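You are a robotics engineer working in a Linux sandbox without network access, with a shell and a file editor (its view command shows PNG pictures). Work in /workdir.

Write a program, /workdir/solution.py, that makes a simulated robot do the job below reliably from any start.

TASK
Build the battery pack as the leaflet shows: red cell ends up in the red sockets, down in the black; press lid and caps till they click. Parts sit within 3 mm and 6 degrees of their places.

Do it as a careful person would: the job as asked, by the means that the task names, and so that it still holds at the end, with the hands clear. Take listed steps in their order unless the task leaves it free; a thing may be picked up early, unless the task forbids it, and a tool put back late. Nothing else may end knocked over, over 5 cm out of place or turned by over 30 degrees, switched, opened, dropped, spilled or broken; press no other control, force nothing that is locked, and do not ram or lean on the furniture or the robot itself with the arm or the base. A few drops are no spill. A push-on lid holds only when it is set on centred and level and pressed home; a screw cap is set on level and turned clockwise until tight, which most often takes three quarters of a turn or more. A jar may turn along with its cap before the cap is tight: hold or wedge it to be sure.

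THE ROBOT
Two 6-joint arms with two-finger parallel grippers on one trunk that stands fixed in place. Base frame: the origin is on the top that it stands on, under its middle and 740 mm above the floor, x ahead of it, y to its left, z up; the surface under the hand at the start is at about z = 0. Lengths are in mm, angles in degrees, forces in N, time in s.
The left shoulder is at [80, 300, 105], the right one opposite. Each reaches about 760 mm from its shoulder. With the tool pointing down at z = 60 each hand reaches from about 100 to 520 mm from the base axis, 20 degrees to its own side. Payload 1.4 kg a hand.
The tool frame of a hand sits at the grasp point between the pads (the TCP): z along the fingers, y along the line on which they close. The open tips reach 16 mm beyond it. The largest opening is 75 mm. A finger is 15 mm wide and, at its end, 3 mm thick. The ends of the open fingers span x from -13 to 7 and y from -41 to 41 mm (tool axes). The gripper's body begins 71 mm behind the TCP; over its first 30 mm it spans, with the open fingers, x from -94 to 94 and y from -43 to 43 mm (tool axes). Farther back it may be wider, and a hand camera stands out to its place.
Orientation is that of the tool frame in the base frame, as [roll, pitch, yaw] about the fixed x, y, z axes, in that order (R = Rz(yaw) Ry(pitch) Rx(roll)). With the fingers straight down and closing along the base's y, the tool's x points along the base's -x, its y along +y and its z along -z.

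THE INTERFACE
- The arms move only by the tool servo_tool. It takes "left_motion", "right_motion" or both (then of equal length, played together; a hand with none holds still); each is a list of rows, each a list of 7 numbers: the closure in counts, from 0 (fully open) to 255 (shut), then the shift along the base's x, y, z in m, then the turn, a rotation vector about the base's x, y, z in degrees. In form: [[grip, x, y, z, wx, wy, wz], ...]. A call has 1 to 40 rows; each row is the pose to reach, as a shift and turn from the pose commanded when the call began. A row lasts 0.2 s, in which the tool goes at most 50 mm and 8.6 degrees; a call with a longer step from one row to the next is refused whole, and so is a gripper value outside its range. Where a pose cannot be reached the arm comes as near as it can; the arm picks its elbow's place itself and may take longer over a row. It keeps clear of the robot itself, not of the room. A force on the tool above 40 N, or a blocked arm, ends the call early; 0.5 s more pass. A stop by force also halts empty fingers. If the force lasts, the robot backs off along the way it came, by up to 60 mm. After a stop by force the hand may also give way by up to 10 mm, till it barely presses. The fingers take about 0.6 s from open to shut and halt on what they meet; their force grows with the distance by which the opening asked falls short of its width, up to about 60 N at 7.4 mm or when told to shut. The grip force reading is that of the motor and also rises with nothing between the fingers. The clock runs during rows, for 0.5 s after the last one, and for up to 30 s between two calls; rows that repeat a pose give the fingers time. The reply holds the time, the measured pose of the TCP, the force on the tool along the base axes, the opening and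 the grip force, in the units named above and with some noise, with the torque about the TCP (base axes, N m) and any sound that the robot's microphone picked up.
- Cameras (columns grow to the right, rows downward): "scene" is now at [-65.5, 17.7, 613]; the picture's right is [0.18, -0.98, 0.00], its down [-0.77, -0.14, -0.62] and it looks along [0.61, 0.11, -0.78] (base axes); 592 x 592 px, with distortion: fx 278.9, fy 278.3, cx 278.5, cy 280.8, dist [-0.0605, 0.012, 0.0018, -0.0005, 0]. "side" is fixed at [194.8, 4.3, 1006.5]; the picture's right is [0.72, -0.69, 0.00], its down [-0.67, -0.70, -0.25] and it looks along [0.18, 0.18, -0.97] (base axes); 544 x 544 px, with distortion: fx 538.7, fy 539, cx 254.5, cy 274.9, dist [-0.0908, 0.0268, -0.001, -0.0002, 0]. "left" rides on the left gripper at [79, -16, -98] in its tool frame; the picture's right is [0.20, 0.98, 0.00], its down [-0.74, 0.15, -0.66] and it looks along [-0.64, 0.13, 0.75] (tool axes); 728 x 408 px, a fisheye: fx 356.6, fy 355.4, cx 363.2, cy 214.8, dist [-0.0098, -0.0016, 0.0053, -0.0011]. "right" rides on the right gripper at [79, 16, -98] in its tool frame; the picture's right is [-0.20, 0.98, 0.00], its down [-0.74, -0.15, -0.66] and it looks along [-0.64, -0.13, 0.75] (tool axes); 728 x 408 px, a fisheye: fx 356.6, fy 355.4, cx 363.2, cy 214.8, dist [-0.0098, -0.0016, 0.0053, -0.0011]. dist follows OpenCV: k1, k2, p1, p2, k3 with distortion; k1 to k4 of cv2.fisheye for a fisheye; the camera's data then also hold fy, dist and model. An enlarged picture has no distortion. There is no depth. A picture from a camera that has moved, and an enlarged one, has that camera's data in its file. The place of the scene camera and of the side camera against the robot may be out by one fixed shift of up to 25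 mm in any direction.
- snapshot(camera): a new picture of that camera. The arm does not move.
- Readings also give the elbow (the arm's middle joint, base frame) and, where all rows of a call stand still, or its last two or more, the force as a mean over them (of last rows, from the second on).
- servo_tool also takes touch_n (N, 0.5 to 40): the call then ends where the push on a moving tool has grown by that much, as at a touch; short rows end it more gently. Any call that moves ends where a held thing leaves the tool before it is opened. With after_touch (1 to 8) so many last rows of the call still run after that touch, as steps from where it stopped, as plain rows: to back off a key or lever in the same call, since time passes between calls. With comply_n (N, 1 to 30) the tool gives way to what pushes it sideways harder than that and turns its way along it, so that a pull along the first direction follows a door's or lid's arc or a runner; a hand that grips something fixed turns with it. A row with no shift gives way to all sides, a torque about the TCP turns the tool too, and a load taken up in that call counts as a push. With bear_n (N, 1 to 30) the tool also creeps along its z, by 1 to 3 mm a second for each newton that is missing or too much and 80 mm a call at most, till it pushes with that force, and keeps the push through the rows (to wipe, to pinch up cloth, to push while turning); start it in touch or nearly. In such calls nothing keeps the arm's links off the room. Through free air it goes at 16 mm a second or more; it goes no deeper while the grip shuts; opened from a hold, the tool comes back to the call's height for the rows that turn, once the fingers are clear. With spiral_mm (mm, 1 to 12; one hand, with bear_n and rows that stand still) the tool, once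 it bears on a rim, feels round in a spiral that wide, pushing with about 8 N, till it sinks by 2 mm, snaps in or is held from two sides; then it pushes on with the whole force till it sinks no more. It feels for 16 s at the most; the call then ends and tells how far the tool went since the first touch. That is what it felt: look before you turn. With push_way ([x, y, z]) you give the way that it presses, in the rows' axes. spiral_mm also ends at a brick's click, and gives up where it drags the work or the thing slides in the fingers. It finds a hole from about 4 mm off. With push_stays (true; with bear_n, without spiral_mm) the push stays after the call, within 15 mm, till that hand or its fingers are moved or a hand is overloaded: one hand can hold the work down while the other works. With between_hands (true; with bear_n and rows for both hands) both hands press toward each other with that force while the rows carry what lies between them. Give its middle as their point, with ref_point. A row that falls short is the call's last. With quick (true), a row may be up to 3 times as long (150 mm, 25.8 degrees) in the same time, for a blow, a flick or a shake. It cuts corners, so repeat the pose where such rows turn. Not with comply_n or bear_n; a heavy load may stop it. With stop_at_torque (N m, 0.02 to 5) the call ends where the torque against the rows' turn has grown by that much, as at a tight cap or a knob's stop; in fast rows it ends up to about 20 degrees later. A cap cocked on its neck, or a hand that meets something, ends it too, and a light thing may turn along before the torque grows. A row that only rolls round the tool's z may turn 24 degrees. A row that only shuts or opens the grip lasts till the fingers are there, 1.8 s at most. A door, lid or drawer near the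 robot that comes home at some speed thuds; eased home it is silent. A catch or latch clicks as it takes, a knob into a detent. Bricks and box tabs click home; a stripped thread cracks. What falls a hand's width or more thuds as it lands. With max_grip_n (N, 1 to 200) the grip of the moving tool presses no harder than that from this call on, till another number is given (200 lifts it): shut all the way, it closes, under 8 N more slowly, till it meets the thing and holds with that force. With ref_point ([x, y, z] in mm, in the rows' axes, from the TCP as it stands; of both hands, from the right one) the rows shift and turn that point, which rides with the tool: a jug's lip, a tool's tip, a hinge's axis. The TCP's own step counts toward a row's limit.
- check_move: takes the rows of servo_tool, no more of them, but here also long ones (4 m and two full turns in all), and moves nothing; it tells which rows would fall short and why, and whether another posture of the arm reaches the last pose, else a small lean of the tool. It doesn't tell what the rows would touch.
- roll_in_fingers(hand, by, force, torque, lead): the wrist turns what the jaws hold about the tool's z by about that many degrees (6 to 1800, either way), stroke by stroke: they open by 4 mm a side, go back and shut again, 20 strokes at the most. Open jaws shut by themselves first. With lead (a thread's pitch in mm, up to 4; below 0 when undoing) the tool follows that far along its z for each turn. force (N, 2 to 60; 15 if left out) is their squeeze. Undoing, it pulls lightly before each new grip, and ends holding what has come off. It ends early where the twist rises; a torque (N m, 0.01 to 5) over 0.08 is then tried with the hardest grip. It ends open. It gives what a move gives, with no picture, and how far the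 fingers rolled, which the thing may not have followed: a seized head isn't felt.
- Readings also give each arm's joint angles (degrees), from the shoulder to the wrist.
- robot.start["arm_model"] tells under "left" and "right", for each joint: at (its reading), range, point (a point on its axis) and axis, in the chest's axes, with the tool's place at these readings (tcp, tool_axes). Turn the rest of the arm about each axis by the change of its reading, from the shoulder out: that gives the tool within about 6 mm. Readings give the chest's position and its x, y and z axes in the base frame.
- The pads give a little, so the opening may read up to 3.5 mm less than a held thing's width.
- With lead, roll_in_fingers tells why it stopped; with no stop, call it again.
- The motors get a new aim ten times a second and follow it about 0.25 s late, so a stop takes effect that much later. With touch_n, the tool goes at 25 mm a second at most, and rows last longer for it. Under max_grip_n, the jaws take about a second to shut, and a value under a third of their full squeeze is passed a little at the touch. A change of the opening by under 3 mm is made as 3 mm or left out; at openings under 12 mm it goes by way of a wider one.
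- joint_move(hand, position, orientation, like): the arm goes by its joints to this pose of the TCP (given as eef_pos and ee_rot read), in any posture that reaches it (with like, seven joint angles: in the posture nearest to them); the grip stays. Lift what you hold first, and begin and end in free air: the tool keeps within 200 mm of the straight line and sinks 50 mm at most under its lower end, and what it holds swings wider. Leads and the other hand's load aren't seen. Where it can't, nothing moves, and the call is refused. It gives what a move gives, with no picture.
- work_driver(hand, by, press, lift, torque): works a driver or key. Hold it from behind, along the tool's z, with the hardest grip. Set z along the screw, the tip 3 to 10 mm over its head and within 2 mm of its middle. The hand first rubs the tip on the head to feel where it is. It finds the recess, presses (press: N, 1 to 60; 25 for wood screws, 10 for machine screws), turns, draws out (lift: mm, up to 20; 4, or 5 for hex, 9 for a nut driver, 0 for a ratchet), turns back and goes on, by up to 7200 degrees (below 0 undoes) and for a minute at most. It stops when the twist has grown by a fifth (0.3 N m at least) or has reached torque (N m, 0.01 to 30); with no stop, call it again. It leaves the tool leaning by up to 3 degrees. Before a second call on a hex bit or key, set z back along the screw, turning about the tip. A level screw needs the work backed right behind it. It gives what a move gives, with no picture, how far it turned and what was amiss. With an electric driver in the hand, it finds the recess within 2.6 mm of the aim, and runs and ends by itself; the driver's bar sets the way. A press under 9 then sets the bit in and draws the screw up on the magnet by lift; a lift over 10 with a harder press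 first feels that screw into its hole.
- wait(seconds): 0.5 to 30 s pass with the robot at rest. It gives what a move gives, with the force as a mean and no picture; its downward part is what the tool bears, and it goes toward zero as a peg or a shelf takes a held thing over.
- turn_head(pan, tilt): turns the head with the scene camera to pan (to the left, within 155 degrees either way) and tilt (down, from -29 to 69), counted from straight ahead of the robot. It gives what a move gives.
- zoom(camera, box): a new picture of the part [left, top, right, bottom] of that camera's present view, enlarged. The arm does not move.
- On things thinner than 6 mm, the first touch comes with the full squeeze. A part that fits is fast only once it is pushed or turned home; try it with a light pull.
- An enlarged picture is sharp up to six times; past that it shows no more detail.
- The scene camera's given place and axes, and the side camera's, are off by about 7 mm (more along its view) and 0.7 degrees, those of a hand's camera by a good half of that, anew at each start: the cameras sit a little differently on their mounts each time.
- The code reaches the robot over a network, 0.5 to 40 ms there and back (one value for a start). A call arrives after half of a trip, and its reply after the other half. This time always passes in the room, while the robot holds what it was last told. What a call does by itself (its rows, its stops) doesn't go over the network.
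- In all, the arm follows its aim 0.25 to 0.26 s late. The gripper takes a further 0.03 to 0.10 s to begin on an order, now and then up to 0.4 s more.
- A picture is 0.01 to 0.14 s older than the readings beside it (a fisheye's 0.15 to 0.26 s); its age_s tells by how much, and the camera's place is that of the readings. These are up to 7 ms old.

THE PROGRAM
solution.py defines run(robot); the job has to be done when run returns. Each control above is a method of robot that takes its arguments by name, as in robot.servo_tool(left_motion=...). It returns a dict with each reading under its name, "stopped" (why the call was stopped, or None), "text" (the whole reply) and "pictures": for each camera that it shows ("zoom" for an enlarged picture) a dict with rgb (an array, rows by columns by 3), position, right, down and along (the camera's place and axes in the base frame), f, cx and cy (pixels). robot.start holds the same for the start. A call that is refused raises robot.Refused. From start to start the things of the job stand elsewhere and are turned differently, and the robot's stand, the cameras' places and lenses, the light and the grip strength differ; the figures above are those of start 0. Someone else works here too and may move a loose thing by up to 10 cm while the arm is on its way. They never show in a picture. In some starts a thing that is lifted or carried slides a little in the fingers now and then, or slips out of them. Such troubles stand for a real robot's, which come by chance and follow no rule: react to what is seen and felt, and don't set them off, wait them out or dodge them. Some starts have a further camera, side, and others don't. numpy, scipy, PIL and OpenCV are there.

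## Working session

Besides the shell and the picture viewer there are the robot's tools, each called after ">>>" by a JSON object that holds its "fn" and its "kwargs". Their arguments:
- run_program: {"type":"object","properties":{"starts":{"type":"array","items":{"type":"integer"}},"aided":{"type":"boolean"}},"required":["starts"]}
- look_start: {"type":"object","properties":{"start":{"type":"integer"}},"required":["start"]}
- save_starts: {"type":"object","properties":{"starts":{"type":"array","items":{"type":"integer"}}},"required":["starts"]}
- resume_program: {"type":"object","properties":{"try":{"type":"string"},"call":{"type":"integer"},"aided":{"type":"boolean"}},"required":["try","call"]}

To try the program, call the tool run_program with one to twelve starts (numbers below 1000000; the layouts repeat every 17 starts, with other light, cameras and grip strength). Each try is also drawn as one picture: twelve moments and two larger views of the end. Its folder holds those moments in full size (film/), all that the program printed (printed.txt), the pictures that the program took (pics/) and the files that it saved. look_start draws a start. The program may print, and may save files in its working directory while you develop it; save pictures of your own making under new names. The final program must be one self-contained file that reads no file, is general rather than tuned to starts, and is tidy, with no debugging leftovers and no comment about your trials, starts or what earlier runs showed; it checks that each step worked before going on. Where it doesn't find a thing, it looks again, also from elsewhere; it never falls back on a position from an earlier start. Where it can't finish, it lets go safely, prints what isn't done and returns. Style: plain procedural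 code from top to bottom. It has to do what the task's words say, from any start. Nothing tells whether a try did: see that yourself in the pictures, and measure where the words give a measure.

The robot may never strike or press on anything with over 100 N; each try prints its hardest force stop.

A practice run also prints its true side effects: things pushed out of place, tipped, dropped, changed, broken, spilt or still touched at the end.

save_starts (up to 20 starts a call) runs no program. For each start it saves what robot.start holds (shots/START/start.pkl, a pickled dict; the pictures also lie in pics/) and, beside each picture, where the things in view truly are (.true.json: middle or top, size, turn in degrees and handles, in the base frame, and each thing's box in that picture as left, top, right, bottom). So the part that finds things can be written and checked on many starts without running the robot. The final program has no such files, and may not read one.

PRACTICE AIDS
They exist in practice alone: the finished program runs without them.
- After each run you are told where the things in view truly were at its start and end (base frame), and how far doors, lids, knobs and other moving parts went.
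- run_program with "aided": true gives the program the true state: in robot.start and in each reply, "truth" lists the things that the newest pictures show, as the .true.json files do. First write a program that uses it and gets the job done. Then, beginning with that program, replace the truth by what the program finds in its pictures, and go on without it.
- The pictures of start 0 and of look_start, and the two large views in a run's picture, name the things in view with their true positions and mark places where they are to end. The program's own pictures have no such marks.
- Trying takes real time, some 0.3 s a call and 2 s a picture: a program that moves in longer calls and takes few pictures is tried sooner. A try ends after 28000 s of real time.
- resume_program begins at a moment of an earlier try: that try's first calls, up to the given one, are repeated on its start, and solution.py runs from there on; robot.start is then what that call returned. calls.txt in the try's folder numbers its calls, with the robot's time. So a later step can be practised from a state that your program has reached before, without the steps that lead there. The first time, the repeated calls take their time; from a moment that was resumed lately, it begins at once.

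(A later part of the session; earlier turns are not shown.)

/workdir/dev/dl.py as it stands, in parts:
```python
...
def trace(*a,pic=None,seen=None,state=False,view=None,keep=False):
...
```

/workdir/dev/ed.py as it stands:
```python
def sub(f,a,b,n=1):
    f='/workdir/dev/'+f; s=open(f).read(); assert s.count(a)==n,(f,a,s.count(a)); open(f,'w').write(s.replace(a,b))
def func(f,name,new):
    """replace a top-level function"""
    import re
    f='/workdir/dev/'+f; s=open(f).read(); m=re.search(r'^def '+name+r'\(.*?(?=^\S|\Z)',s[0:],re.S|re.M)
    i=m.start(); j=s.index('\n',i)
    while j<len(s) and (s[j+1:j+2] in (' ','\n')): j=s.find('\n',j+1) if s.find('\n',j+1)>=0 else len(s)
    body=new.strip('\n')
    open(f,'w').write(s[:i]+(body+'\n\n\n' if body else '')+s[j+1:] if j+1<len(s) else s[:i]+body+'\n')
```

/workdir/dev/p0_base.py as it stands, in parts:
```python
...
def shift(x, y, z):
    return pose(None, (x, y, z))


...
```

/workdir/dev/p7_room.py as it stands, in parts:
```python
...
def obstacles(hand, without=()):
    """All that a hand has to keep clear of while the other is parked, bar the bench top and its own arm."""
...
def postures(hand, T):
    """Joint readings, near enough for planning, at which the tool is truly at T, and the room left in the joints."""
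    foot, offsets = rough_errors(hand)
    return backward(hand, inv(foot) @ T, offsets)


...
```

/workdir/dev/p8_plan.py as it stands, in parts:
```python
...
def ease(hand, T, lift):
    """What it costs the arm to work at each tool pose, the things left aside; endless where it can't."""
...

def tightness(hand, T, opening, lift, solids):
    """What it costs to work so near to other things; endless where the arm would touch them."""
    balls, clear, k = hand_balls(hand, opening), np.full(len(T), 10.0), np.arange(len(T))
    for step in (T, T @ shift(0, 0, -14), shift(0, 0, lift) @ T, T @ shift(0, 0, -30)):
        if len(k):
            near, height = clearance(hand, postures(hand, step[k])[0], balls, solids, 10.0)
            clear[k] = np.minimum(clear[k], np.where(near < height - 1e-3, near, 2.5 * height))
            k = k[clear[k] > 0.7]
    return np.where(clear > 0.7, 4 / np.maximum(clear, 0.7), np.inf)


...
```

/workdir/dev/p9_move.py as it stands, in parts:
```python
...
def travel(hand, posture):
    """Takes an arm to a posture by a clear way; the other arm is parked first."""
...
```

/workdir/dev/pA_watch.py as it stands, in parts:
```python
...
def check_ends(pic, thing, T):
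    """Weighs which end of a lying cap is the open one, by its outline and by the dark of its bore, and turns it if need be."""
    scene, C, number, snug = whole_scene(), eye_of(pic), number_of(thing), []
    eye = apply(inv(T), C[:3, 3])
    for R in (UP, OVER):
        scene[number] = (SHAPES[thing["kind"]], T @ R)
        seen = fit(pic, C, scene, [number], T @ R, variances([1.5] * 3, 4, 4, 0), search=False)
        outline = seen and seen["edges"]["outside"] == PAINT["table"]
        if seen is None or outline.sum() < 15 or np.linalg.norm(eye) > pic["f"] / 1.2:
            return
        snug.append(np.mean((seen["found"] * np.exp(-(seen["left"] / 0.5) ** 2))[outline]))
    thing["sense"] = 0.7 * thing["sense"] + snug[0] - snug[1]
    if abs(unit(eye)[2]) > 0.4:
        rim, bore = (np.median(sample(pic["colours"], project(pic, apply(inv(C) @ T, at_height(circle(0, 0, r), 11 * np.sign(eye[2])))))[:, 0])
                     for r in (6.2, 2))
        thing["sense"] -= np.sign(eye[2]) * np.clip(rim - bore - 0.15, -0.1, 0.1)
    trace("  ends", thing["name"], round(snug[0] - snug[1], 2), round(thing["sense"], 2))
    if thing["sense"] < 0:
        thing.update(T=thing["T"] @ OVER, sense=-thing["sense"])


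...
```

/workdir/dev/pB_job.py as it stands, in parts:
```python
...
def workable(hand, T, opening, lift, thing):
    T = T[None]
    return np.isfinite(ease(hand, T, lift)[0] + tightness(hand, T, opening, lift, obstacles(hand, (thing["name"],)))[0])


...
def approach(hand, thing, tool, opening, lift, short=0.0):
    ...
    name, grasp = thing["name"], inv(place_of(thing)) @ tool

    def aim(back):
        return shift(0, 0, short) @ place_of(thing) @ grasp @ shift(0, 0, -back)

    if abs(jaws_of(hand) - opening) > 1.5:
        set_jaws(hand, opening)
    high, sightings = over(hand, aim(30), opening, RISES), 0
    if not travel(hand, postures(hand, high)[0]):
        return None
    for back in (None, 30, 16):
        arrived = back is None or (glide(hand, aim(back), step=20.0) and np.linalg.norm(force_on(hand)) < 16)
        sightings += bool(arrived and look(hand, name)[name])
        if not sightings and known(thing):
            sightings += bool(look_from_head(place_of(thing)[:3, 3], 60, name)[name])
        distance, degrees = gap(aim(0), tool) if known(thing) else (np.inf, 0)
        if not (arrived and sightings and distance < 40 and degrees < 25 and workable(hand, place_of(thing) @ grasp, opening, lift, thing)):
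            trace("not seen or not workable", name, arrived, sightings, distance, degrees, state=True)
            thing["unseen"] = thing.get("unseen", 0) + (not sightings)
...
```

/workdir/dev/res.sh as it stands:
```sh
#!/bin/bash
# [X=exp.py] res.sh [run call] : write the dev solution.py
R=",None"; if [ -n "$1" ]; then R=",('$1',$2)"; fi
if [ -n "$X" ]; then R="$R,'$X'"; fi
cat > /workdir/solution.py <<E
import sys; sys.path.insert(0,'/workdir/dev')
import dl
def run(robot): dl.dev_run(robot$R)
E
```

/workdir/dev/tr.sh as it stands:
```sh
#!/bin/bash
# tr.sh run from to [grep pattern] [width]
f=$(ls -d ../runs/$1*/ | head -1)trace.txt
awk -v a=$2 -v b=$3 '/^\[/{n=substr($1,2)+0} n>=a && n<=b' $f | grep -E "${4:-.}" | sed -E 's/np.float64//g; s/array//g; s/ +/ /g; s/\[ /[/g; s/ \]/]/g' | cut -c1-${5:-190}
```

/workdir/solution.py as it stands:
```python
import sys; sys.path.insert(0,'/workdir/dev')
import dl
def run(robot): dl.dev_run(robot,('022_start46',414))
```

```bash
cd /workdir/dev; ./tr.sh 023_start46 0 2000 "MOVE|not |bad width|forget|survey|peeked|after |pressing|snap|ends|lower " 150
```

```text
[414] MOVE left bridge 2 None [779.07 96.37 0.05] slide [-51.96 -30. 0.] tilt 60
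[415] route right attempts 0 faults 4 ends [32.39 60.]
[418] route left attempts 1 faults 4 ends [60. 33.51]
[421] ends red_cap 0.29 0.56
[423] ends red_cap 0.24 0.63
[435] forget bridge 2 [779.39 96.39 0.06]
[436] ends red_cap 0.18 0.62
[436] after shove bridge 2
[436] MOVE left bridge 2 None [781.72 95.93 0.04] slide [-51.96 -30. 0.] tilt 60
[436] route left attempts 1 faults 6 ends [40.45 31.39]
[440] ends red_cap 0.0 0.54
[457] forget bridge 2 [780.87 95.79 0.31]
[458] ends red_cap -0.01 0.47
[458] after shove bridge 2
[458] MOVE left bridge 2 None [731.56 69.98 0.15] slide [-113.14 -113.14 0.] tilt 52
[458] route left attempts 1 faults 0 ends [40.8 41.2]
[461] ends red_cap 0.03 0.45
[463] ends red_cap 0.05 0.47
[465] ends red_cap 0.04 0.47
[483] forget bridge 2 [731.22 70.15 0.32]
[484] after shove bridge 2
[484] MOVE right bridge 2 None [633.49 -29.02 0.05] -> bridge at (-51, 0) [344.02 35.03 63.08] tilt 50 50 grasp [0. 7.66 29.13]
[485] route left attempts 2 faults 0 ends [16.72 60.]
[488] route right attempts 1 faults 0 ends [60. 31.48]
[491] ends red_cap 0.09 0.52
[493] ends red_cap 0.04 0.5
[495] ends red_cap 0.1 0.55
[502] MOVE right bridge 2 right [633.8 -30.31 10.46] -> bridge at (-51, 0) [344.06 35.07 63.09] tilt 50 50 grasp [-0. 8.48 28.93]
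[502] route right attempts 1 faults 0 ends [9.63 14.71]
[519] lower 3.0 left 3.7 [0.1 0.6 1.7]
[520] lower -1.5 left 0.2 [2. -0.1 2.6]
[524] after release bridge 2 True 0.4 0.4
[524] MOVE left board None [679.41 184.72 6.24] slide [-17.5 -30.31 0.] tilt 45
[524] route right attempts 0 faults 0 ends [21.7 60.]
[526] route left attempts 22 faults 6 ends [60. 27.4]
[529] ends black_cap 0.26 0.73
[531] ends black_cap 0.26 0.87
[533] ends black_cap 0.2 0.91
[543] forget board [679.5 184.73 6.32]
[544] ends red_cap 0.22 0.6
[544] ends black_cap 0.22 0.95
[544] after shove board
[544] MOVE left board None [665.16 159.18 6.94] slide [-17.5 -30.31 0.] tilt 38
[544] route left attempts 1 faults 4 ends [35.55 38.08]
[548] ends black_cap 0.23 0.89
[548] ends red_cap 0.11 0.62
[550] ends black_cap 0.15 0.78
[552] ends black_cap 0.15 0.8
[562] forget board [665.37 159.54 6.85]
[563] ends black_cap 0.05 0.61
[563] ends red_cap 0.09 0.58
[563] after shove board
[563] MOVE left board None [650.42 135.17 7.04] slide [0. 35. 0.] tilt 38
[563] route left attempts 25 faults 7 ends [45.17 30.76]
[567] ends red_cap 0.14 0.55
[569] ends red_cap 0.17 0.55
[571] ends red_cap 0.11 0.5
[581] forget board [650.5 134.92 6.85]
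[582] ends red_cap 0.11 0.46
[582] ends black_cap 0.22 0.72
[582] after shove board
[582] MOVE left board None [651.38 164.28 7.04] -> None [293.55 132. 7.] tilt 46 45 grasp [-10.57 0. 30.93]
[583] route left attempts 25 faults 9 ends [23.96 29.2]
[586] ends black_cap 0.25 0.85
[586] ends red_cap 0.18 0.6
[588] ends black_cap 0.27 0.96
[588] ends red_cap 0.35 0.81
[590] ends black_cap 0.15 0.92
[590] ends red_cap 0.33 0.8
[597] MOVE left board left [650.91 166.03 17.55] -> None [293.55 132. 7.] tilt 45 45 grasp [-12.82 0. 30.78]
[597] route left attempts 1 faults 3 ends [5.33 16.46]
[614] lower -2.0 left 0.1 [-0.4 -0.1 4.]
[618] after release board True 0.3 0.4
[618] MOVE left board None [293.74 131.99 7.08] -> stand [584.31 129.41 5.62] tilt 25 65 grasp [-12.56 0. 52.23]
[618] route left attempts 9 faults 0 ends [14.26 22.46]
[631] MOVE left board left [295.64 131.22 17.7] -> stand [584.22 129.44 5.62] tilt 24 65 grasp [-12.23 -0. 52.65]
[631] route left attempts 18 faults 5 ends [9.71 19.]
[635] ends black_cap 0.09 0.84
[635] ends red_cap 0.18 0.74
[640] ends black_cap 0.09 0.77
[640] ends red_cap 0.17 0.68
[646] ends black_cap 0.04 0.68
[646] ends red_cap 0.17 0.64
[652] lower 8.0 left 9.8 [0.1 0.1 1.5]
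[653] lower -1.5 left 0.2 [-0.7 -0.2 1.3]
[657] ends black_cap 0.07 0.64
[657] ends red_cap 0.16 0.61
[657] after release board True 1.7 2.7
[657] MOVE left board stand [584.47 128.33 5.14] -> board at (108, 0) [501.18 34.37 7.06] tilt 27 30 grasp [-8.5 0. 56.66]
[658] route left attempts 1 faults 0 ends [20.57 30.68]
[661] ends black_cap 0.19 0.68
[661] ends red_cap 0.09 0.51
[663] ends black_cap 0.23 0.76
[663] ends red_cap 0.07 0.43
[663] not seen or not workable board True 2 1.3468065573731682 1.7014327445348072
[664] MOVE left board stand [584.12 128.32 5.06] -> stand [584.31 129.04 5.58] tilt 31 35 grasp [-9.24 0. 46.19]
[664] route left attempts 0 faults 0 ends [28.72 19.44]
[666] ends black_cap 0.23 0.83
[666] ends red_cap 0.07 0.37
[668] ends black_cap 0.23 0.87
[668] ends red_cap 0.12 0.38
[670] ends black_cap 0.18 0.88
[670] ends red_cap 0.0 0.27
[677] MOVE left board left [584.67 128.86 28.97] -> stand [584.3 129.06 5.56] tilt 31 35 grasp [-7.58 0. 47.28]
[677] route left attempts 0 faults 0 ends [8.08 19.]
[679] ends black_cap 0.16 0.85
[679] ends red_cap 0.11 0.3
[684] ends black_cap 0.07 0.74
[684] ends red_cap 0.04 0.24
[690] ends black_cap 0.15 0.76
[690] ends red_cap 0.1 0.27
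[694] lower 8.0 left 8.6 [-3.6 1. 0.1]
[695] lower -1.5 left -0.4 [1.1 -1.1 1.6]
[699] ends black_cap 0.23 0.84
[699] ends red_cap 0.1 0.29
[699] after release board True 0.6 0.9
[699] MOVE left board stand [584.38 128.72 5.37] -> board at (108, 0) [501.09 34. 7.01] tilt 29 30 grasp [-8.5 0. 56.66]
[700] route left attempts 0 faults 0 ends [19. 30.75]
[702] ends black_cap 0.3 0.96
[702] ends red_cap 0.09 0.29
[704] ends black_cap 0.24 0.97
[704] ends red_cap 0.1 0.3
[706] ends black_cap 0.29 1.05
[706] ends red_cap 0.01 0.22
[710] MOVE left board left [585.71 128.77 29.66] -> board at (108, 0) [501.1 34. 7.01] tilt 29 30 grasp [-7.99 0. 56.79]
[710] route left attempts 3 faults 0 ends [8.65 13.6]
[729] lower 12.0 left 13.8 [1.8 -0.7 0.9]
[730] lower -1.5 left 1.2 [0.3 0.2 0.9]
[734] after release board True 0.3 0.5
[734] MOVE right lid None [456.24 -73.61 -0.55] -> lid at (0, 0) [393.12 34.93 86.85] tilt 30 30 grasp [-5. 0. 19.16]
[735] route left attempts 0 faults 6 ends [15.6 60.]
[737] route right attempts 1 faults 0 ends [60. 25.53]
[750] MOVE right lid right [455.92 -73.83 8.63] -> lid at (0, 0) [393.16 34.95 86.83] tilt 30 30 grasp [-4.35 -0. 18.79]
[750] route right attempts 1 faults 3 ends [7.45 19.37]
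[770] lower 1.5 left 1.7 [2.2 3.7 -0.4]
[771] lower -1.5 left 0.1 [1.7 5.9 4.]
[775] after release lid True 0.9 0.3
[775] MOVE press lid
[776] route right attempts 0 faults 3 ends [38.43 52.05]
[789] pressing 12 [-0.4 0.2 9.3] [-1.29 -1.62 -2.42] 0
[790] drive right rows 5 off [4.99 -2.1 -0.05] [7.08 14.78 13.73] F [0.5 1.4 13.4] w 0.0 snap
[790] pressing 20 [0.5 1.4 13.4] [-1.69 -2.3 -4.49] 1
[793] MOVE left red_cap None [639.61 62.26 8.6] slide [-51.96 -30. 0.] tilt 38
[794] route right attempts 0 faults 0 ends [59.37 60.]
[796] route left attempts 0 faults 0 ends [60. 25.41]
[799] ends black_cap 0.14 0.97
[799] ends red_cap 0.24 0.39
[801] ends black_cap 0.11 0.89
[801] ends red_cap 0.16 0.44
[803] ends red_cap 0.1 0.41
[810] forget red_cap [639.61 62.26 8.58]
[811] ends black_cap 0.12 0.85
[811] after shove red_cap
[811] MOVE right red_cap None [588.99 33.48 9.02] -> None [240. -89.99 9.05] tilt 45 45 grasp [-8.84 0. -5.84]
[812] route left attempts 0 faults 0 ends [13.73 60.]
[814] route right attempts 1 faults 0 ends [60. 23.04]
[817] ends red_cap -0.01 0.09
[819] ends red_cap 0.05 0.22
[821] ends red_cap 0.02 0.27
[826] MOVE right red_cap right [591.06 33.03 18.9] -> None [240. -89.99 9.05] tilt 45 45 grasp [-8.93 -0. -5.46]
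[826] route right attempts 9 faults 0 ends [8.45 23.]
[840] lower -2.0 left 0.1 [-1.3 0.8 3.9]
[844] ends red_cap 0.02 0.31
[844] after release red_cap True 0.6 0.5
[844] MOVE left red_cap None [240.4 -89.56 9.26] -> red cap at (-107, -18) [281.45 0.2 36.82] tilt 40 50 grasp [9.58 0. 11.03]
[845] route right attempts 2 faults 3 ends [26.17 60.]
[847] route left attempts 9 faults 5 ends [60. 17.82]
[850] ends red_cap 0.03 0.35
[852] ends red_cap 0.06 0.4
[854] ends red_cap 0.03 0.41
[861] MOVE left red_cap left [241.64 -90.48 20.06] -> red cap at (-107, -18) [281.46 0. 36.83] tilt 139 50 grasp [11.02 -0.01 10.33]
[861] route left attempts 18 faults 5 ends [9.99 23.84]
[878] lower 3.0 left 4.1 [0.8 1.8 0.7]
[879] lower -1.5 left 0.2 [0.2 3.6 3.]
[883] after release red_cap True 0.3 0.3
[883] MOVE press red_cap
[884] route left attempts 17 faults 0 ends [24.88 16.82]
[895] pressing 12 [-1.6 1.3 8.9] [0.1 -0.04 -1.56] 0
[896] pressing 20 [-1.2 1.1 14.6] [0.43 0.47 -2.67] 0
[897] drive left rows 5 off [-0.86 -6.16 -0.65] [20.52 -6.08 12.62] F [-2.2 -1.7 21.1] w 0.0 snap
[897] pressing 28 [-2.2 -1.7 21.1] [-0.16 1.42 -4.21] 1
[900] MOVE left black_cap None [617.4 201.69 8.82] slide [-160. 0. 0.] tilt 30
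[901] route left attempts 25 faults 5 ends [13.61 27.87]
[904] ends black_cap 0.25 0.84
[906] ends black_cap 0.26 0.85
[908] ends black_cap 0.28 0.88
[918] forget black_cap [617.43 201.74 8.81]
[919] after shove black_cap
[919] MOVE left black_cap None [453.34 203.29 9.04] -> None [120.01 -104.99 9.05] tilt 0 0 grasp [-12.5 0. 3.]
[920] route left attempts 1 faults 0 ends [32.83 36.73]
[923] ends black_cap 0.27 0.27
[925] ends black_cap 0.21 0.5
[927] ends black_cap 0.26 0.71
[932] MOVE left black_cap left [452.01 203.44 21.07] -> None [120.01 -104.99 9.05] tilt 0 0 grasp [-13.57 0.02 3.13]
[932] route left attempts 9 faults 0 ends [10.87 23.]
[949] lower -2.0 left -0.0 [-0.2 0.8 1.6]
[953] ends black_cap 0.24 0.74
[953] after release black_cap True 0.9 0.6
[953] MOVE left black_cap None [120.39 -105.79 8.79] -> black cap at (-107, 18) [285.72 53.72 36.85] tilt 30 60 grasp [-10.83 0. 9.25]
[953] route left attempts 1 faults 0 ends [38.56 31.58]
[956] ends black_cap 0.29 0.81
[958] ends black_cap 0.31 0.88
[960] ends black_cap 0.14 0.75
[967] MOVE left black_cap left [120.63 -107.3 19.65] -> black cap at (-107, 18) [285.8 53.82 36.85] tilt 29 60 grasp [-11.18 0.07 9.35]
[967] route left attempts 9 faults 0 ends [9.86 22.55]
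[985] lower 3.0 left 5.3 [-0.3 0.5 1.1]
[986] lower -1.0 left 1.2 [-0.6 2. 3.1]
[990] after release black_cap True 0.8 0.4
[990] MOVE press black_cap
[991] route left attempts 9 faults 1 ends [21.26 17.32]
[1001] pressing 12 [0.5 0. 9.7] [-0.6 0.74 -2.01] 0
[1002] pressing 20 [-1.6 2.6 13.1] [-0.47 1.74 -3.67] 0
[1003] pressing 28 [1.4 -0.4 17.1] [-0.36 2.98 -5.52] 0
[1004] drive left rows 5 off [-9.29 -4.55 0.53] [21.5 -34.74 16.89] F [-1.7 1.2 19.3] w 0.0 snap
[1004] pressing 36 [-1.7 1.2 19.3] [-2.28 5.58 -10.04] 1
[1007] route left attempts 2 faults 4 ends [18.26 60.]
```

View /workdir/runs/023_start46/film.png

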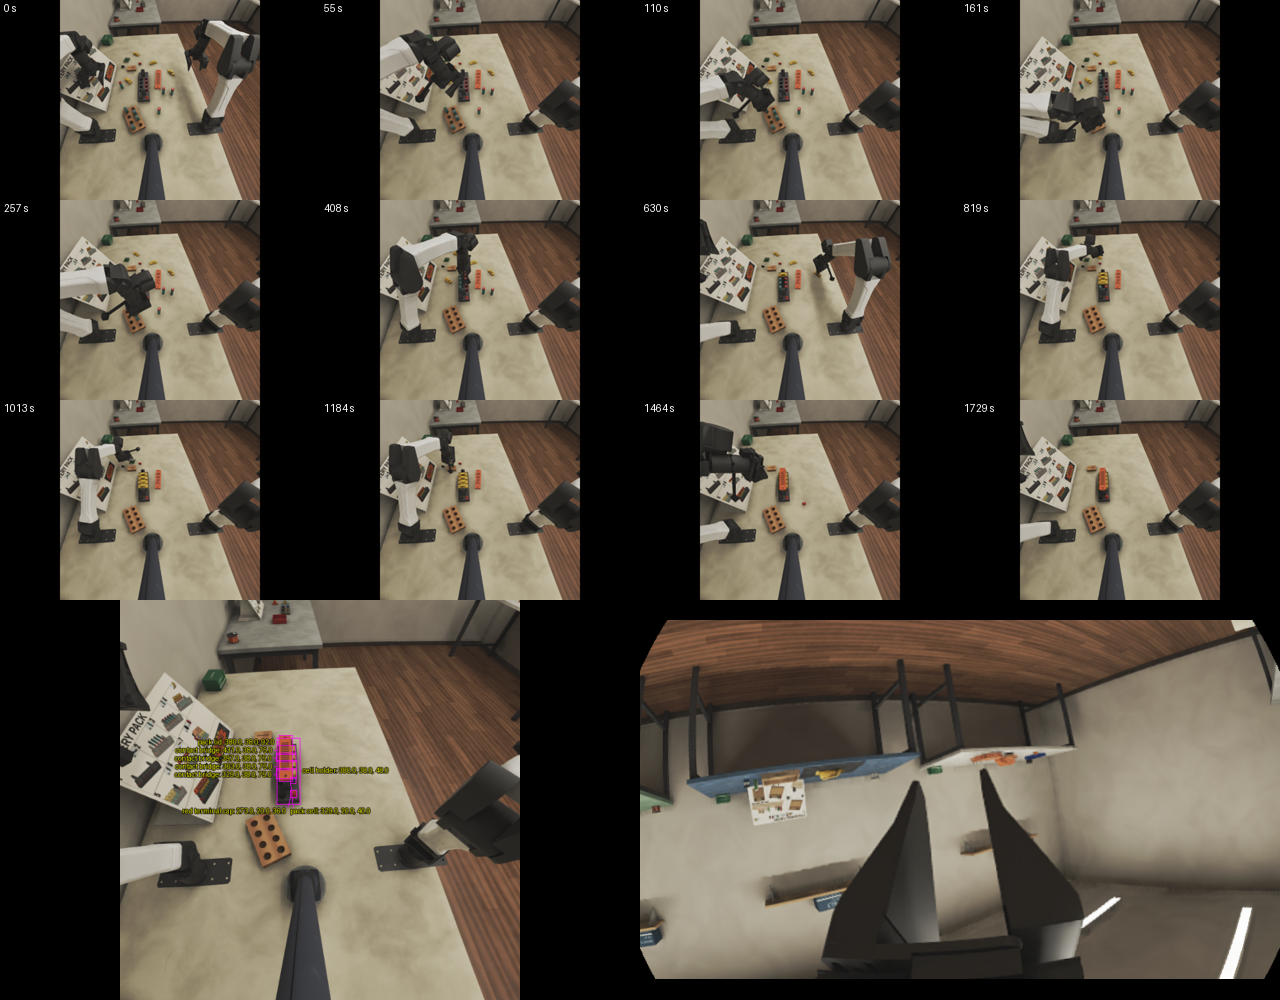

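```bash
cd /workdir/dev; ./tr.sh 023_start46 424 482 "dragging|TRUTH|before touch" 150 | sed 's/tilt 0//' | paste - - | head -40;  ./tr.sh 023_start46 429 435 "drive" 150
```

```text
[425] before touching bridge 2	 TRUTH bridge 2 err [2.1 -2.4 -0.9] true [762.0, 102.0, 12.0] 
[431] dragging [0.15 1.03 -3.3] bridge 2	 TRUTH bridge 2 err [0.1 -2.4 -0.9] true [764.0, 102.0, 12.0] 
[432] dragging [0.62 2.21 -3.23] bridge 2	 TRUTH bridge 2 err [1.1 -2.4 -0.9] true [763.0, 102.0, 12.0] 
[433] dragging [-3.33 2.13 -10.79] bridge 2	 TRUTH bridge 2 err [0.1 -2.4 -0.9] true [764.0, 102.0, 12.0] 
 TRUTH bridge 2 err [2.5 -2.8 -1.] true [764.0, 102.0, 12.0] 	[444] before touching bridge 2
 TRUTH bridge 2 err [1.9 -3. -0.7] true [764.0, 102.0, 12.0] 	[450] dragging [-1.52 1.57 -3.38] bridge 2
 TRUTH bridge 2 err [-0.1 -2. -0.7] true [766.0, 101.0, 12.0] 	[451] dragging [0.44 5.11 -2.61] bridge 2
 TRUTH bridge 2 err [7.9 0. -0.7] true [758.0, 99.0, 12.0] 	[452] dragging [0.9 6.37 -3.21] bridge 2
 TRUTH bridge 2 err [16.9 4. -0.7] true [749.0, 95.0, 12.0] 	[453] dragging [0.43 5.82 -2.72] bridge 2
 TRUTH bridge 2 err [26.9 11. -0.7] true [739.0, 88.0, 12.0] 	[454] dragging [0.96 5.56 -3.05] bridge 2
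 TRUTH bridge 2 err [36.9 17. -0.7] true [729.0, 82.0, 12.0] 	[455] dragging [1.4 5.8 -2.78] bridge 2
 TRUTH bridge 2 err [46.9 23. -0.7] true [719.0, 76.0, 12.0] 	 TRUTH bridge 2 err [1.6 -1.7 -0.8] true [715.0, 75.0, 12.0] 
[465] before touching bridge 2	 TRUTH bridge 2 err [1.3 -1.6 -0.7] true [715.0, 75.0, 12.0] 
[468] dragging [-0.63 0.67 -3.07] bridge 2	 TRUTH bridge 2 err [-0.7 -1.6 -0.7] true [717.0, 75.0, 12.0] 
[469] dragging [3.75 5.88 -2.62] bridge 2	 TRUTH bridge 2 err [1.3 -0.6 -0.7] true [715.0, 74.0, 12.0] 
[470] dragging [3.94 6.64 -2.57] bridge 2	 TRUTH bridge 2 err [8.3 7.4 -0.7] true [708.0, 66.0, 12.0] 
[471] dragging [3.72 6.09 -2.37] bridge 2	 TRUTH bridge 2 err [16.3 15.4 -0.7] true [700.0, 58.0, 12.0] 
[472] dragging [3.56 7.24 -2.68] bridge 2	 TRUTH bridge 2 err [23.3 22.4 -0.7] true [693.0, 51.0, 12.0] 
[473] dragging [3.18 7.3 -2.4] bridge 2	 TRUTH bridge 2 err [32.3 30.4 -0.7] true [684.0, 43.0, 12.0] 
[474] dragging [4.92 7.75 -2.7] bridge 2	 TRUTH bridge 2 err [38.3 37.4 -0.7] true [678.0, 36.0, 12.0] 
[475] dragging [3.66 6.19 -2.33] bridge 2	 TRUTH bridge 2 err [47.3 47.4 -0.7] true [669.0, 26.0, 12.0] 
[476] dragging [4.3 6.34 -2.56] bridge 2	 TRUTH bridge 2 err [55.3 55.4 -0.7] true [661.0, 18.0, 12.0] 
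[477] dragging [4.46 6.28 -2.65] bridge 2	 TRUTH bridge 2 err [63.3 63.4 -0.7] true [653.0, 10.0, 12.0] 
[478] dragging [3.96 7.01 -2.68] bridge 2	 TRUTH bridge 2 err [71.3 71.4 -0.7] true [645.0, 2.0, 12.0] 
[479] dragging [3.77 7.05 -2.64] bridge 2	 TRUTH bridge 2 err [79.3 79.4 -0.7] true [637.0, -6.0, 12.0] 
[480] dragging [2.91 6.38 -2.07] bridge 2	 TRUTH bridge 2 err [88.3 88.4 -0.7] true [628.0, -15.0, 12.0] 
[481] dragging [3.34 6.11 -2.28] bridge 2	 TRUTH bridge 2 err [96.3 96.4 -0.7] true [620.0, -23.0, 12.0] 
[429] drive left rows 3 off [-0.17 0.04 -0.01] [-0.12 0.28 -0.93] F [3.7 -0.5 -1.5] w 0.0 
[430] drive left rows 6 off [-0.32 -0.05 0.07] [-0.16 0.69 2.33] F [-4.8 0.6 0.6] w 0.0 {'touch_n': 20.0} 
[431] drive left rows 8 off [-2.86 -6.74 0.74] [18.36 -4.78 33.56] F [-7.5 2.4 7.] w 0.0 
[432] drive left rows 3 off [-3.28 -6.99 0.92] [18.55 -4.97 33.11] F [-6.5 2.4 6.5] w 0.0 
[433] drive left rows 3 off [-2.82 -5.36 0.91] [14.83 -3.31 25.39] F [10.2 -3.6 2.8] w 0.0 
[434] drive left rows 8 off [0.1 0.3 0.] [-0.45 0.42 -1.37] F [1.4 -0.2 -1.6] w 0.0 
[435] drive left rows 5 off [-0.15 -0.13 -0.2] [0.17 -0.63 -0.96] F [0.4 -0.2 -1.9] w 0.0 
```

```bash
cd /workdir/dev; python - <<'E'
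from ed import *
func('p8_plan.py','ease','''def ease(hand, T, lift, least=2.0):
    """What it costs the arm to work at each tool pose, the things left aside; endless where it can't."""
    cost = np.full(len(T), np.inf)
    corners = np.array([[6.5, 0, 16, -0.8], [-6.2, 0, 16, -0.8], [-86, 0, -61, 10.4], [87, 0, -108, 18.4]])
    k = np.flatnonzero((T[:, 2, 2] < -0.3) & (T[:, 2, :3] @ corners[:, :3].T + T[:, 2, 3:] > corners[:, 3] + 0.8 * least).all(1))
    room = postures(hand, T[k])[1]
    k, room = k[room > least], room[room > least]
    for step in (shift(0, 0, lift) @ T[k], T[k] @ shift(0, 0, -30)):
        room = np.minimum(room, postures(hand, step)[1] + 1)
    tilt = np.degrees(np.arccos(-T[k, 2, 2].clip(-1, 1)))
    cost[k] = np.where(room > least, 12 / np.maximum(room, 1) + (tilt / 45) ** 2, np.inf)
    return cost
''')
sub('p8_plan.py','def tightness(hand, T, opening, lift, solids):','def tightness(hand, T, opening, lift, solids, least=0.7):')
sub('p8_plan.py','k = k[clear[k] > 0.7]','k = k[clear[k] > least]')
sub('p8_plan.py','np.where(clear > 0.7, 4 / np.maximum(clear, 0.7), np.inf)','np.where(clear > least, 4 / np.maximum(clear, 0.7), np.inf)')
sub('pB_job.py','''    T = T[None]
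    return np.isfinite(ease(hand, T, lift)[0] + tightness(hand, T, opening, lift, obstacles(hand, (thing["name"],)))[0])''','''    """Whether a planned tool pose still does, now that the places are known better."""
    solids = obstacles(hand, (thing["name"],))
    return np.isfinite(ease(hand, T[None], lift, 0.8) + tightness(hand, T[None], opening, lift, solids, -0.2))[0]''')
sub('pB_job.py','''    if not travel(hand, postures(hand, high)[0]):
        return None''','''    if not travel(hand, postures(hand, high)[0]):
        trace("not travelled", name)
        return None''')
sub('pA_watch.py','trace("  ends", thing','trace("  capsense", thing')
E
cat > ev.sh <<'E'
#!/bin/bash
# ev.sh run : the notable events of a try
for d in ../runs/$1*/; do echo "== $(basename $d) $(tail -2 $d/printed.txt | tr '\n' ' ' | cut -c1-200)"; grep -E "\] (not |bad width|forget|survey \{'|peeked \{'|MOVE.*slide|MOVE.*-> (None|stand).* tilt|after release.*(None|False))|pressing.* 1$|pressing 54|slipped" $d/trace.txt | grep -vE "MOVE (left|right) [a-z_]+( [0-9])? (left|right) " | sed -E 's/np.float64//g; s/array//g; s/ +/ /g; s/\[ /[/g; s/ \]/]/g; s/([0-9])\.[0-9]+/\1/g; s/ grasp.*//; s/not seen or not workable/NSW/' | cut -c1-${2:-110}; done
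E
chmod +x ev.sh; ./res.sh
```

```text
(no output)
```

>>> {"fn": "run_program", "kwargs": {"starts": [52,53,54,55,56,58], "aided": true}}

```text
start 52: the program ran to its end; ended at 1231 s after 721 calls; force stops 0; side effects: none; picture: runs/024_start52/film.png
truly, at the start (base frame, mm): cell holder middle [372.0, 58.0, 48.0], turned -30.0 degrees; pack cell middle [216.0, 44.0, 33.0], turned -14.0 degrees; pack cell middle [524.0, 312.0, 33.0], turned 179.0 degrees; pack cell middle [253.0, 267.0, 33.0], turned 33.0 degrees; pack cell middle [202.0, 235.0, 33.0], turned 160.0 degrees; pack cell middle [398.0, 324.0, 38.0], turned -90.0 degrees; pack cell middle [358.0, 288.0, 38.0], turned -90.0 degrees; pack cell middle [358.0, 252.0, 38.0], turned -90.0 degrees; pack cell middle [398.0, 216.0, 38.0], turned -90.0 degrees; contact bridge middle [320.0, -130.0, 12.0], turned 83.0 degrees; contact bridge middle [569.0, -258.0, 12.0], turned 72.0 degrees; contact bridge middle [180.0, -180.0, 12.0], turned 143.0 degrees; contact bridge middle [586.0, -357.0, 12.0], turned 148.0 degrees; balancer board middle [287.0, -381.0, 7.0], turned 10.0 degrees; pack lid middle [113.0, 54.0, 5.0], turned -97.0 degrees; red terminal cap middle [391.0, -340.0, 9.0], turned 97.0 degrees
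truly, at the end (base frame, mm): cell holder middle [372.0, 58.0, 48.0], turned -30.0 degrees; pack cell middle [407.0, 17.0, 40.0], turned 27.0 degrees; pack cell middle [349.0, 51.0, 40.0], turned 149.0 degrees; pack cell middle [378.0, 34.0, 40.0], turned 18.0 degrees; pack cell middle [320.0, 68.0, 40.0], turned 114.0 degrees; pack cell middle [425.0, 48.0, 40.0], turned -135.0 degrees; pack cell middle [338.0, 99.0, 40.0], turned -118.0 degrees; pack cell middle [367.0, 82.0, 40.0], turned -56.0 degrees; pack cell middle [396.0, 65.0, 40.0], turned -106.0 degrees; contact bridge middle [416.0, 32.0, 75.0], turned 150.0 degrees; contact bridge middle [388.0, 50.0, 75.0], turned 150.0 degrees; contact bridge middle [358.0, 66.0, 75.0], turned 150.0 degrees; contact bridge middle [329.0, 84.0, 75.0], turned 150.0 degrees; balancer board middle [249.0, -68.0, 7.0], turned -60.0 degrees; pack lid middle [113.0, 54.0, 5.0], turned -97.0 degrees; red terminal cap middle [391.0, -340.0, 9.0], turned 97.0 degrees
Not done: board at (108, 0); lid at (0, 0); red cap at (-107, -18); black cap at (-107, 18).
calls 721 real 1308 clock 1230.5

start 53: the program ran to its end; ended at 605 s after 341 calls; force stops 0; side effects: none; picture: runs/024_start53/film.png
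truly, at the start (base frame, mm): cell holder middle [357.0, 261.0, 48.0], turned 41.0 degrees; pack cell middle [687.0, 512.0, 33.0], turned -96.0 degrees; pack cell middle [511.0, 342.0, 33.0], turned -5.0 degrees; pack cell middle [421.0, 450.0, 33.0], turned 39.0 degrees; pack cell middle [341.0, 445.0, 33.0], turned 5.0 degrees; pack cell middle [763.0, 368.0, 38.0], turned -137.0 degrees; pack cell middle [709.0, 372.0, 38.0], turned -137.0 degrees; pack cell middle [683.0, 348.0, 38.0], turned -137.0 degrees; pack cell middle [684.0, 294.0, 38.0], turned -137.0 degrees; contact bridge middle [614.0, 212.0, 12.0], turned -65.0 degrees; contact bridge middle [383.0, 162.0, 12.0], turned -38.0 degrees; contact bridge middle [316.0, -134.0, 12.0], turned 95.0 degrees; contact bridge middle [208.0, 102.0, 12.0], turned 22.0 degrees; balancer board middle [494.0, 165.0, 7.0], turned -52.0 degrees; pack lid middle [231.0, 336.0, 5.0], turned 32.0 degrees; red terminal cap middle [249.0, -61.0, 9.0], turned 76.0 degrees
truly, at the end (base frame, mm): cell holder middle [357.0, 261.0, 48.0], turned 41.0 degrees; pack cell middle [356.0, 236.0, 40.0], turned -157.0 degrees; pack cell middle [382.0, 258.0, 40.0], turned 32.0 degrees; pack cell middle [307.0, 241.0, 40.0], turned -140.0 degrees; pack cell middle [408.0, 280.0, 40.0], turned 121.0 degrees; pack cell middle [763.0, 367.0, 38.0], turned -137.0 degrees; pack cell middle [332.0, 263.0, 40.0], turned 158.0 degrees; pack cell middle [359.0, 286.0, 40.0], turned -109.0 degrees; pack cell middle [385.0, 307.0, 40.0], turned -122.0 degrees; contact bridge middle [614.0, 212.0, 12.0], turned -65.0 degrees; contact bridge middle [383.0, 162.0, 12.0], turned -38.0 degrees; contact bridge middle [316.0, -134.0, 12.0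], turned 95.0 degrees; contact bridge middle [208.0, 102.0, 12.0], turned 22.0 degrees; balancer board middle [494.0, 165.0, 7.0], turned -52.0 degrees; pack lid middle [231.0, 336.0, 5.0], turned 32.0 degrees; red terminal cap middle [249.0, -61.0, 9.0], turned 76.0 degrees
Not done: cell at (-51, -18); bridge at (-51, 0); bridge at (-17, 0); bridge at (17, 0); bridge at (51, 0); board at (108, 0); lid at (0, 0); red cap at (-107, -18); black cap at (-107, 18).
calls 341 real 702 clock 594.6

start 54: the program ran to its end; ended at 1250 s after 768 calls; force stops 0; side effects: none; picture: runs/024_start54/film.png
truly, at the start (base frame, mm): cell holder middle [385.0, 186.0, 48.0], turned -136.0 degrees; pack cell middle [405.0, 324.0, 33.0], turned -53.0 degrees; pack cell middle [620.0, 501.0, 33.0], turned 8.0 degrees; pack cell middle [512.0, 113.0, 33.0], turned 64.0 degrees; pack cell middle [523.0, 449.0, 33.0], turned -93.0 degrees; pack cell middle [672.0, 330.0, 38.0], turned -165.0 degrees; pack cell middle [626.0, 359.0, 38.0], turned -165.0 degrees; pack cell middle [592.0, 349.0, 38.0], turned -165.0 degrees; pack cell middle [567.0, 301.0, 38.0], turned -165.0 degrees; contact bridge middle [253.0, -45.0, 12.0], turned 132.0 degrees; contact bridge middle [118.0, 85.0, 12.0], turned -126.0 degrees; contact bridge middle [290.0, -170.0, 12.0], turned -139.0 degrees; contact bridge middle [129.0, -129.0, 12.0], turned -100.0 degrees; balancer board middle [446.0, 84.0, 7.0], turned -95.0 degrees; pack lid middle [271.0, 213.0, 5.0], turned 40.0 degrees; red terminal cap middle [270.0, 353.0, 9.0], turned -148.0 degrees
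truly, at the end (base frame, mm): cell holder middle [385.0, 186.0, 48.0], turned -136.0 degrees; pack cell middle [410.0, 233.0, 40.0], turned -34.0 degrees; pack cell middle [336.0, 163.0, 40.0], turned -65.0 degrees; pack cell middle [385.0, 210.0, 40.0], turned 109.0 degrees; pack cell middle [360.0, 187.0, 40.0], turned -61.0 degrees; pack cell middle [361.0, 137.0, 40.0], turned 136.0 degrees; pack cell middle [385.0, 160.0, 40.0], turned -154.0 degrees; pack cell middle [410.0, 184.0, 40.0], turned -149.0 degrees; pack cell middle [434.0, 208.0, 40.0], turned -111.0 degrees; contact bridge middle [398.0, 197.0, 75.0], turned -137.0 degrees; contact bridge middle [422.0, 221.0, 75.0], turned -136.0 degrees; contact bridge middle [349.0, 150.0, 75.0], turned -136.0 degrees; contact bridge middle [373.0, 174.0, 75.0], turned -136.0 degrees; balancer board middle [308.0, 111.0, 35.0], turned 43.0 degrees; pack lid middle [385.0, 186.0, 92.0], turned 44.0 degrees; red terminal cap middle [450.0, 273.0, 36.0], turned 16.0 degrees
Not done: black cap at (-107, 18).
calls 768 real 1481 clock 1249.7

start 55: the program ran to its end; ended at 1457 s after 849 calls; force stops 0; side effects: none; picture: runs/024_start55/film.png
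truly, at the start (base frame, mm): cell holder middle [410.0, 221.0, 48.0], turned 89.0 degrees; pack cell middle [512.0, 356.0, 33.0], turned 83.0 degrees; pack cell middle [197.0, 575.0, 33.0], turned 67.0 degrees; pack cell middle [403.0, 593.0, 33.0], turned 1.0 degrees; pack cell middle [294.0, 533.0, 33.0], turned 109.0 degrees; pack cell middle [367.0, 514.0, 38.0], turned -84.0 degrees; pack cell middle [331.0, 474.0, 38.0], turned -84.0 degrees; pack cell middle [335.0, 438.0, 38.0], turned -84.0 degrees; pack cell middle [379.0, 406.0, 38.0], turned -84.0 degrees; contact bridge middle [240.0, -143.0, 12.0], turned -155.0 degrees; contact bridge middle [309.0, 141.0, 12.0], turned -42.0 degrees; contact bridge middle [524.0, 127.0, 12.0], turned 151.0 degrees; contact bridge middle [212.0, 32.0, 12.0], turned -37.0 degrees; balancer board middle [227.0, 138.0, 9.0], turned 70.0 degrees; pack lid middle [197.0, 255.0, 5.0], turned -70.0 degrees; red terminal cap middle [518.0, 37.0, 9.0], turned 116.0 degrees
truly, at the end (base frame, mm): cell holder middle [410.0, 221.0, 48.0], turned 89.0 degrees; pack cell middle [429.0, 272.0, 40.0], turned 21.0 degrees; pack cell middle [428.0, 169.0, 40.0], turned 50.0 degrees; pack cell middle [429.0, 237.0, 40.0], turned -40.0 degrees; pack cell middle [428.0, 203.0, 40.0], turned 61.0 degrees; pack cell middle [393.0, 272.0, 40.0], turned 146.0 degrees; pack cell middle [392.0, 204.0, 40.0], turned -63.0 degrees; pack cell middle [392.0, 170.0, 40.0], turned 87.0 degrees; pack cell middle [393.0, 238.0, 40.0], turned -41.0 degrees; contact bridge middle [411.0, 238.0, 75.0], turned -91.0 degrees; contact bridge middle [410.0, 204.0, 75.0], turned -91.0 degrees; contact bridge middle [411.0, 272.0, 75.0], turned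 89.0 degrees; contact bridge middle [410.0, 170.0, 75.0], turned 89.0 degrees; balancer board middle [411.0, 329.0, 35.0], turned -91.0 degrees; pack lid middle [410.0, 221.0, 92.0], turned 89.0 degrees; red terminal cap middle [427.0, 114.0, 36.0], turned -179.0 degrees
Not done: black cap at (-107, 18).
calls 849 real 1595 clock 1441.5

start 56: the program ran to its end; ended at 1321 s after 791 calls; force stops 0; side effects: none; picture: runs/024_start56/film.png
truly, at the start (base frame, mm): cell holder middle [428.0, 239.0, 48.0], turned 36.0 degrees; pack cell middle [516.0, 444.0, 33.0], turned -62.0 degrees; pack cell middle [425.0, 374.0, 33.0], turned 90.0 degrees; pack cell middle [572.0, 497.0, 33.0], turned 22.0 degrees; pack cell middle [624.0, 321.0, 33.0], turned 173.0 degrees; pack cell middle [652.0, 443.0, 38.0], turned -135.0 degrees; pack cell middle [598.0, 445.0, 38.0], turned -135.0 degrees; pack cell middle [573.0, 420.0, 38.0], turned -135.0 degrees; pack cell middle [576.0, 366.0, 38.0], turned -135.0 degrees; contact bridge middle [135.0, 176.0, 12.0], turned -108.0 degrees; contact bridge middle [299.0, 452.0, 12.0], turned 125.0 degrees; contact bridge middle [269.0, -105.0, 12.0], turned -119.0 degrees; contact bridge middle [227.0, 191.0, 12.0], turned -125.0 degrees; balancer board middle [68.0, 78.0, 7.0], turned -98.0 degrees; pack lid middle [190.0, 340.0, 5.0], turned -47.0 degrees; red terminal cap middle [198.0, -85.0, 9.0], turned 167.0 degrees
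truly, at the end (base frame, mm): cell holder middle [428.0, 239.0, 48.0], turned 36.0 degrees; pack cell middle [453.0, 234.0, 40.0], turned -51.0 degrees; pack cell middle [480.0, 254.0, 40.0], turned 70.0 degrees; pack cell middle [425.0, 214.0, 40.0], turned 31.0 degrees; pack cell middle [398.0, 194.0, 40.0], turned -149.0 degrees; pack cell middle [376.0, 223.0, 40.0], turned 150.0 degrees; pack cell middle [404.0, 243.0, 40.0], turned -126.0 degrees; pack cell middle [432.0, 263.0, 40.0], turned -124.0 degrees; pack cell middle [459.0, 283.0, 40.0], turned -131.0 degrees; contact bridge middle [414.0, 229.0, 75.0], turned -145.0 degrees; contact bridge middle [470.0, 269.0, 75.0], turned 35.0 degrees; contact bridge middle [387.0, 209.0, 75.0], turned -144.0 degrees; contact bridge middle [442.0, 249.0, 75.0], turned -144.0 degrees; balancer board middle [516.0, 302.0, 35.0], turned -144.0 degrees; pack lid middle [428.0, 239.0, 92.0], turned 36.0 degrees; red terminal cap middle [352.0, 161.0, 36.0], turned 107.0 degrees
The pack is built.
calls 791 real 1539 clock 1320.5

start 58: the program ran to its end; ended at 581 s after 336 calls; force stops 0; side effects: none; picture: runs/024_start58/film.png
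truly, at the start (base frame, mm): cell holder middle [450.0, 174.0, 48.0], turned -79.0 degrees; pack cell middle [492.0, 468.0, 33.0], turned 141.0 degrees; pack cell middle [729.0, 259.0, 33.0], turned 74.0 degrees; pack cell middle [569.0, 539.0, 33.0], turned 0.0 degrees; pack cell middle [671.0, 250.0, 33.0], turned -40.0 degrees; pack cell middle [615.0, 359.0, 38.0], turned -157.0 degrees; pack cell middle [566.0, 381.0, 38.0], turned -157.0 degrees; pack cell middle [533.0, 367.0, 38.0], turned -157.0 degrees; pack cell middle [516.0, 316.0, 38.0], turned -157.0 degrees; contact bridge middle [170.0, 175.0, 12.0], turned -113.0 degrees; contact bridge middle [305.0, -85.0, 12.0], turned 147.0 degrees; contact bridge middle [215.0, 55.0, 12.0], turned 90.0 degrees; contact bridge middle [250.0, 295.0, 12.0], turned -41.0 degrees; balancer board middle [283.0, 234.0, 7.0], turned -66.0 degrees; pack lid middle [339.0, 385.0, 5.0], turned 101.0 degrees; red terminal cap middle [94.0, 16.0, 9.0], turned 79.0 degrees
truly, at the end (base frame, mm): cell holder middle [449.0, 174.0, 48.0], turned -79.0 degrees; pack cell middle [457.0, 228.0, 40.0], turned 1.0 degrees; pack cell middle [428.0, 187.0, 40.0], turned 37.0 degrees; pack cell middle [442.0, 120.0, 40.0], turned -65.0 degrees; pack cell middle [435.0, 154.0, 40.0], turned -88.0 degrees; pack cell middle [464.0, 194.0, 40.0], turned 135.0 degrees; pack cell middle [566.0, 381.0, 38.0], turned -157.0 degrees; pack cell middle [470.0, 161.0, 40.0], turned 128.0 degrees; pack cell middle [477.0, 127.0, 40.0], turned 130.0 degrees; contact bridge middle [170.0, 175.0, 12.0], turned -113.0 degrees; contact bridge middle [305.0, -85.0, 12.0], turned 147.0 degrees; contact bridge middle [215.0, 55.0, 12.0],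 turned 90.0 degrees; contact bridge middle [250.0, 295.0, 12.0], turned -41.0 degrees; balancer board middle [283.0, 234.0, 7.0], turned -66.0 degrees; pack lid middle [339.0, 385.0, 5.0], turned 101.0 degrees; red terminal cap middle [94.0, 16.0, 9.0], turned 79.0 degrees
The cell slipped out of the left hand.
Not done: cell at (-51, -18); bridge at (-51, 0); bridge at (-17, 0); bridge at (17, 0); bridge at (51, 0); board at (108, 0); lid at (0, 0); red cap at (-107, -18); black cap at (-107, 18).
calls 336 real 700 clock 570.1
```

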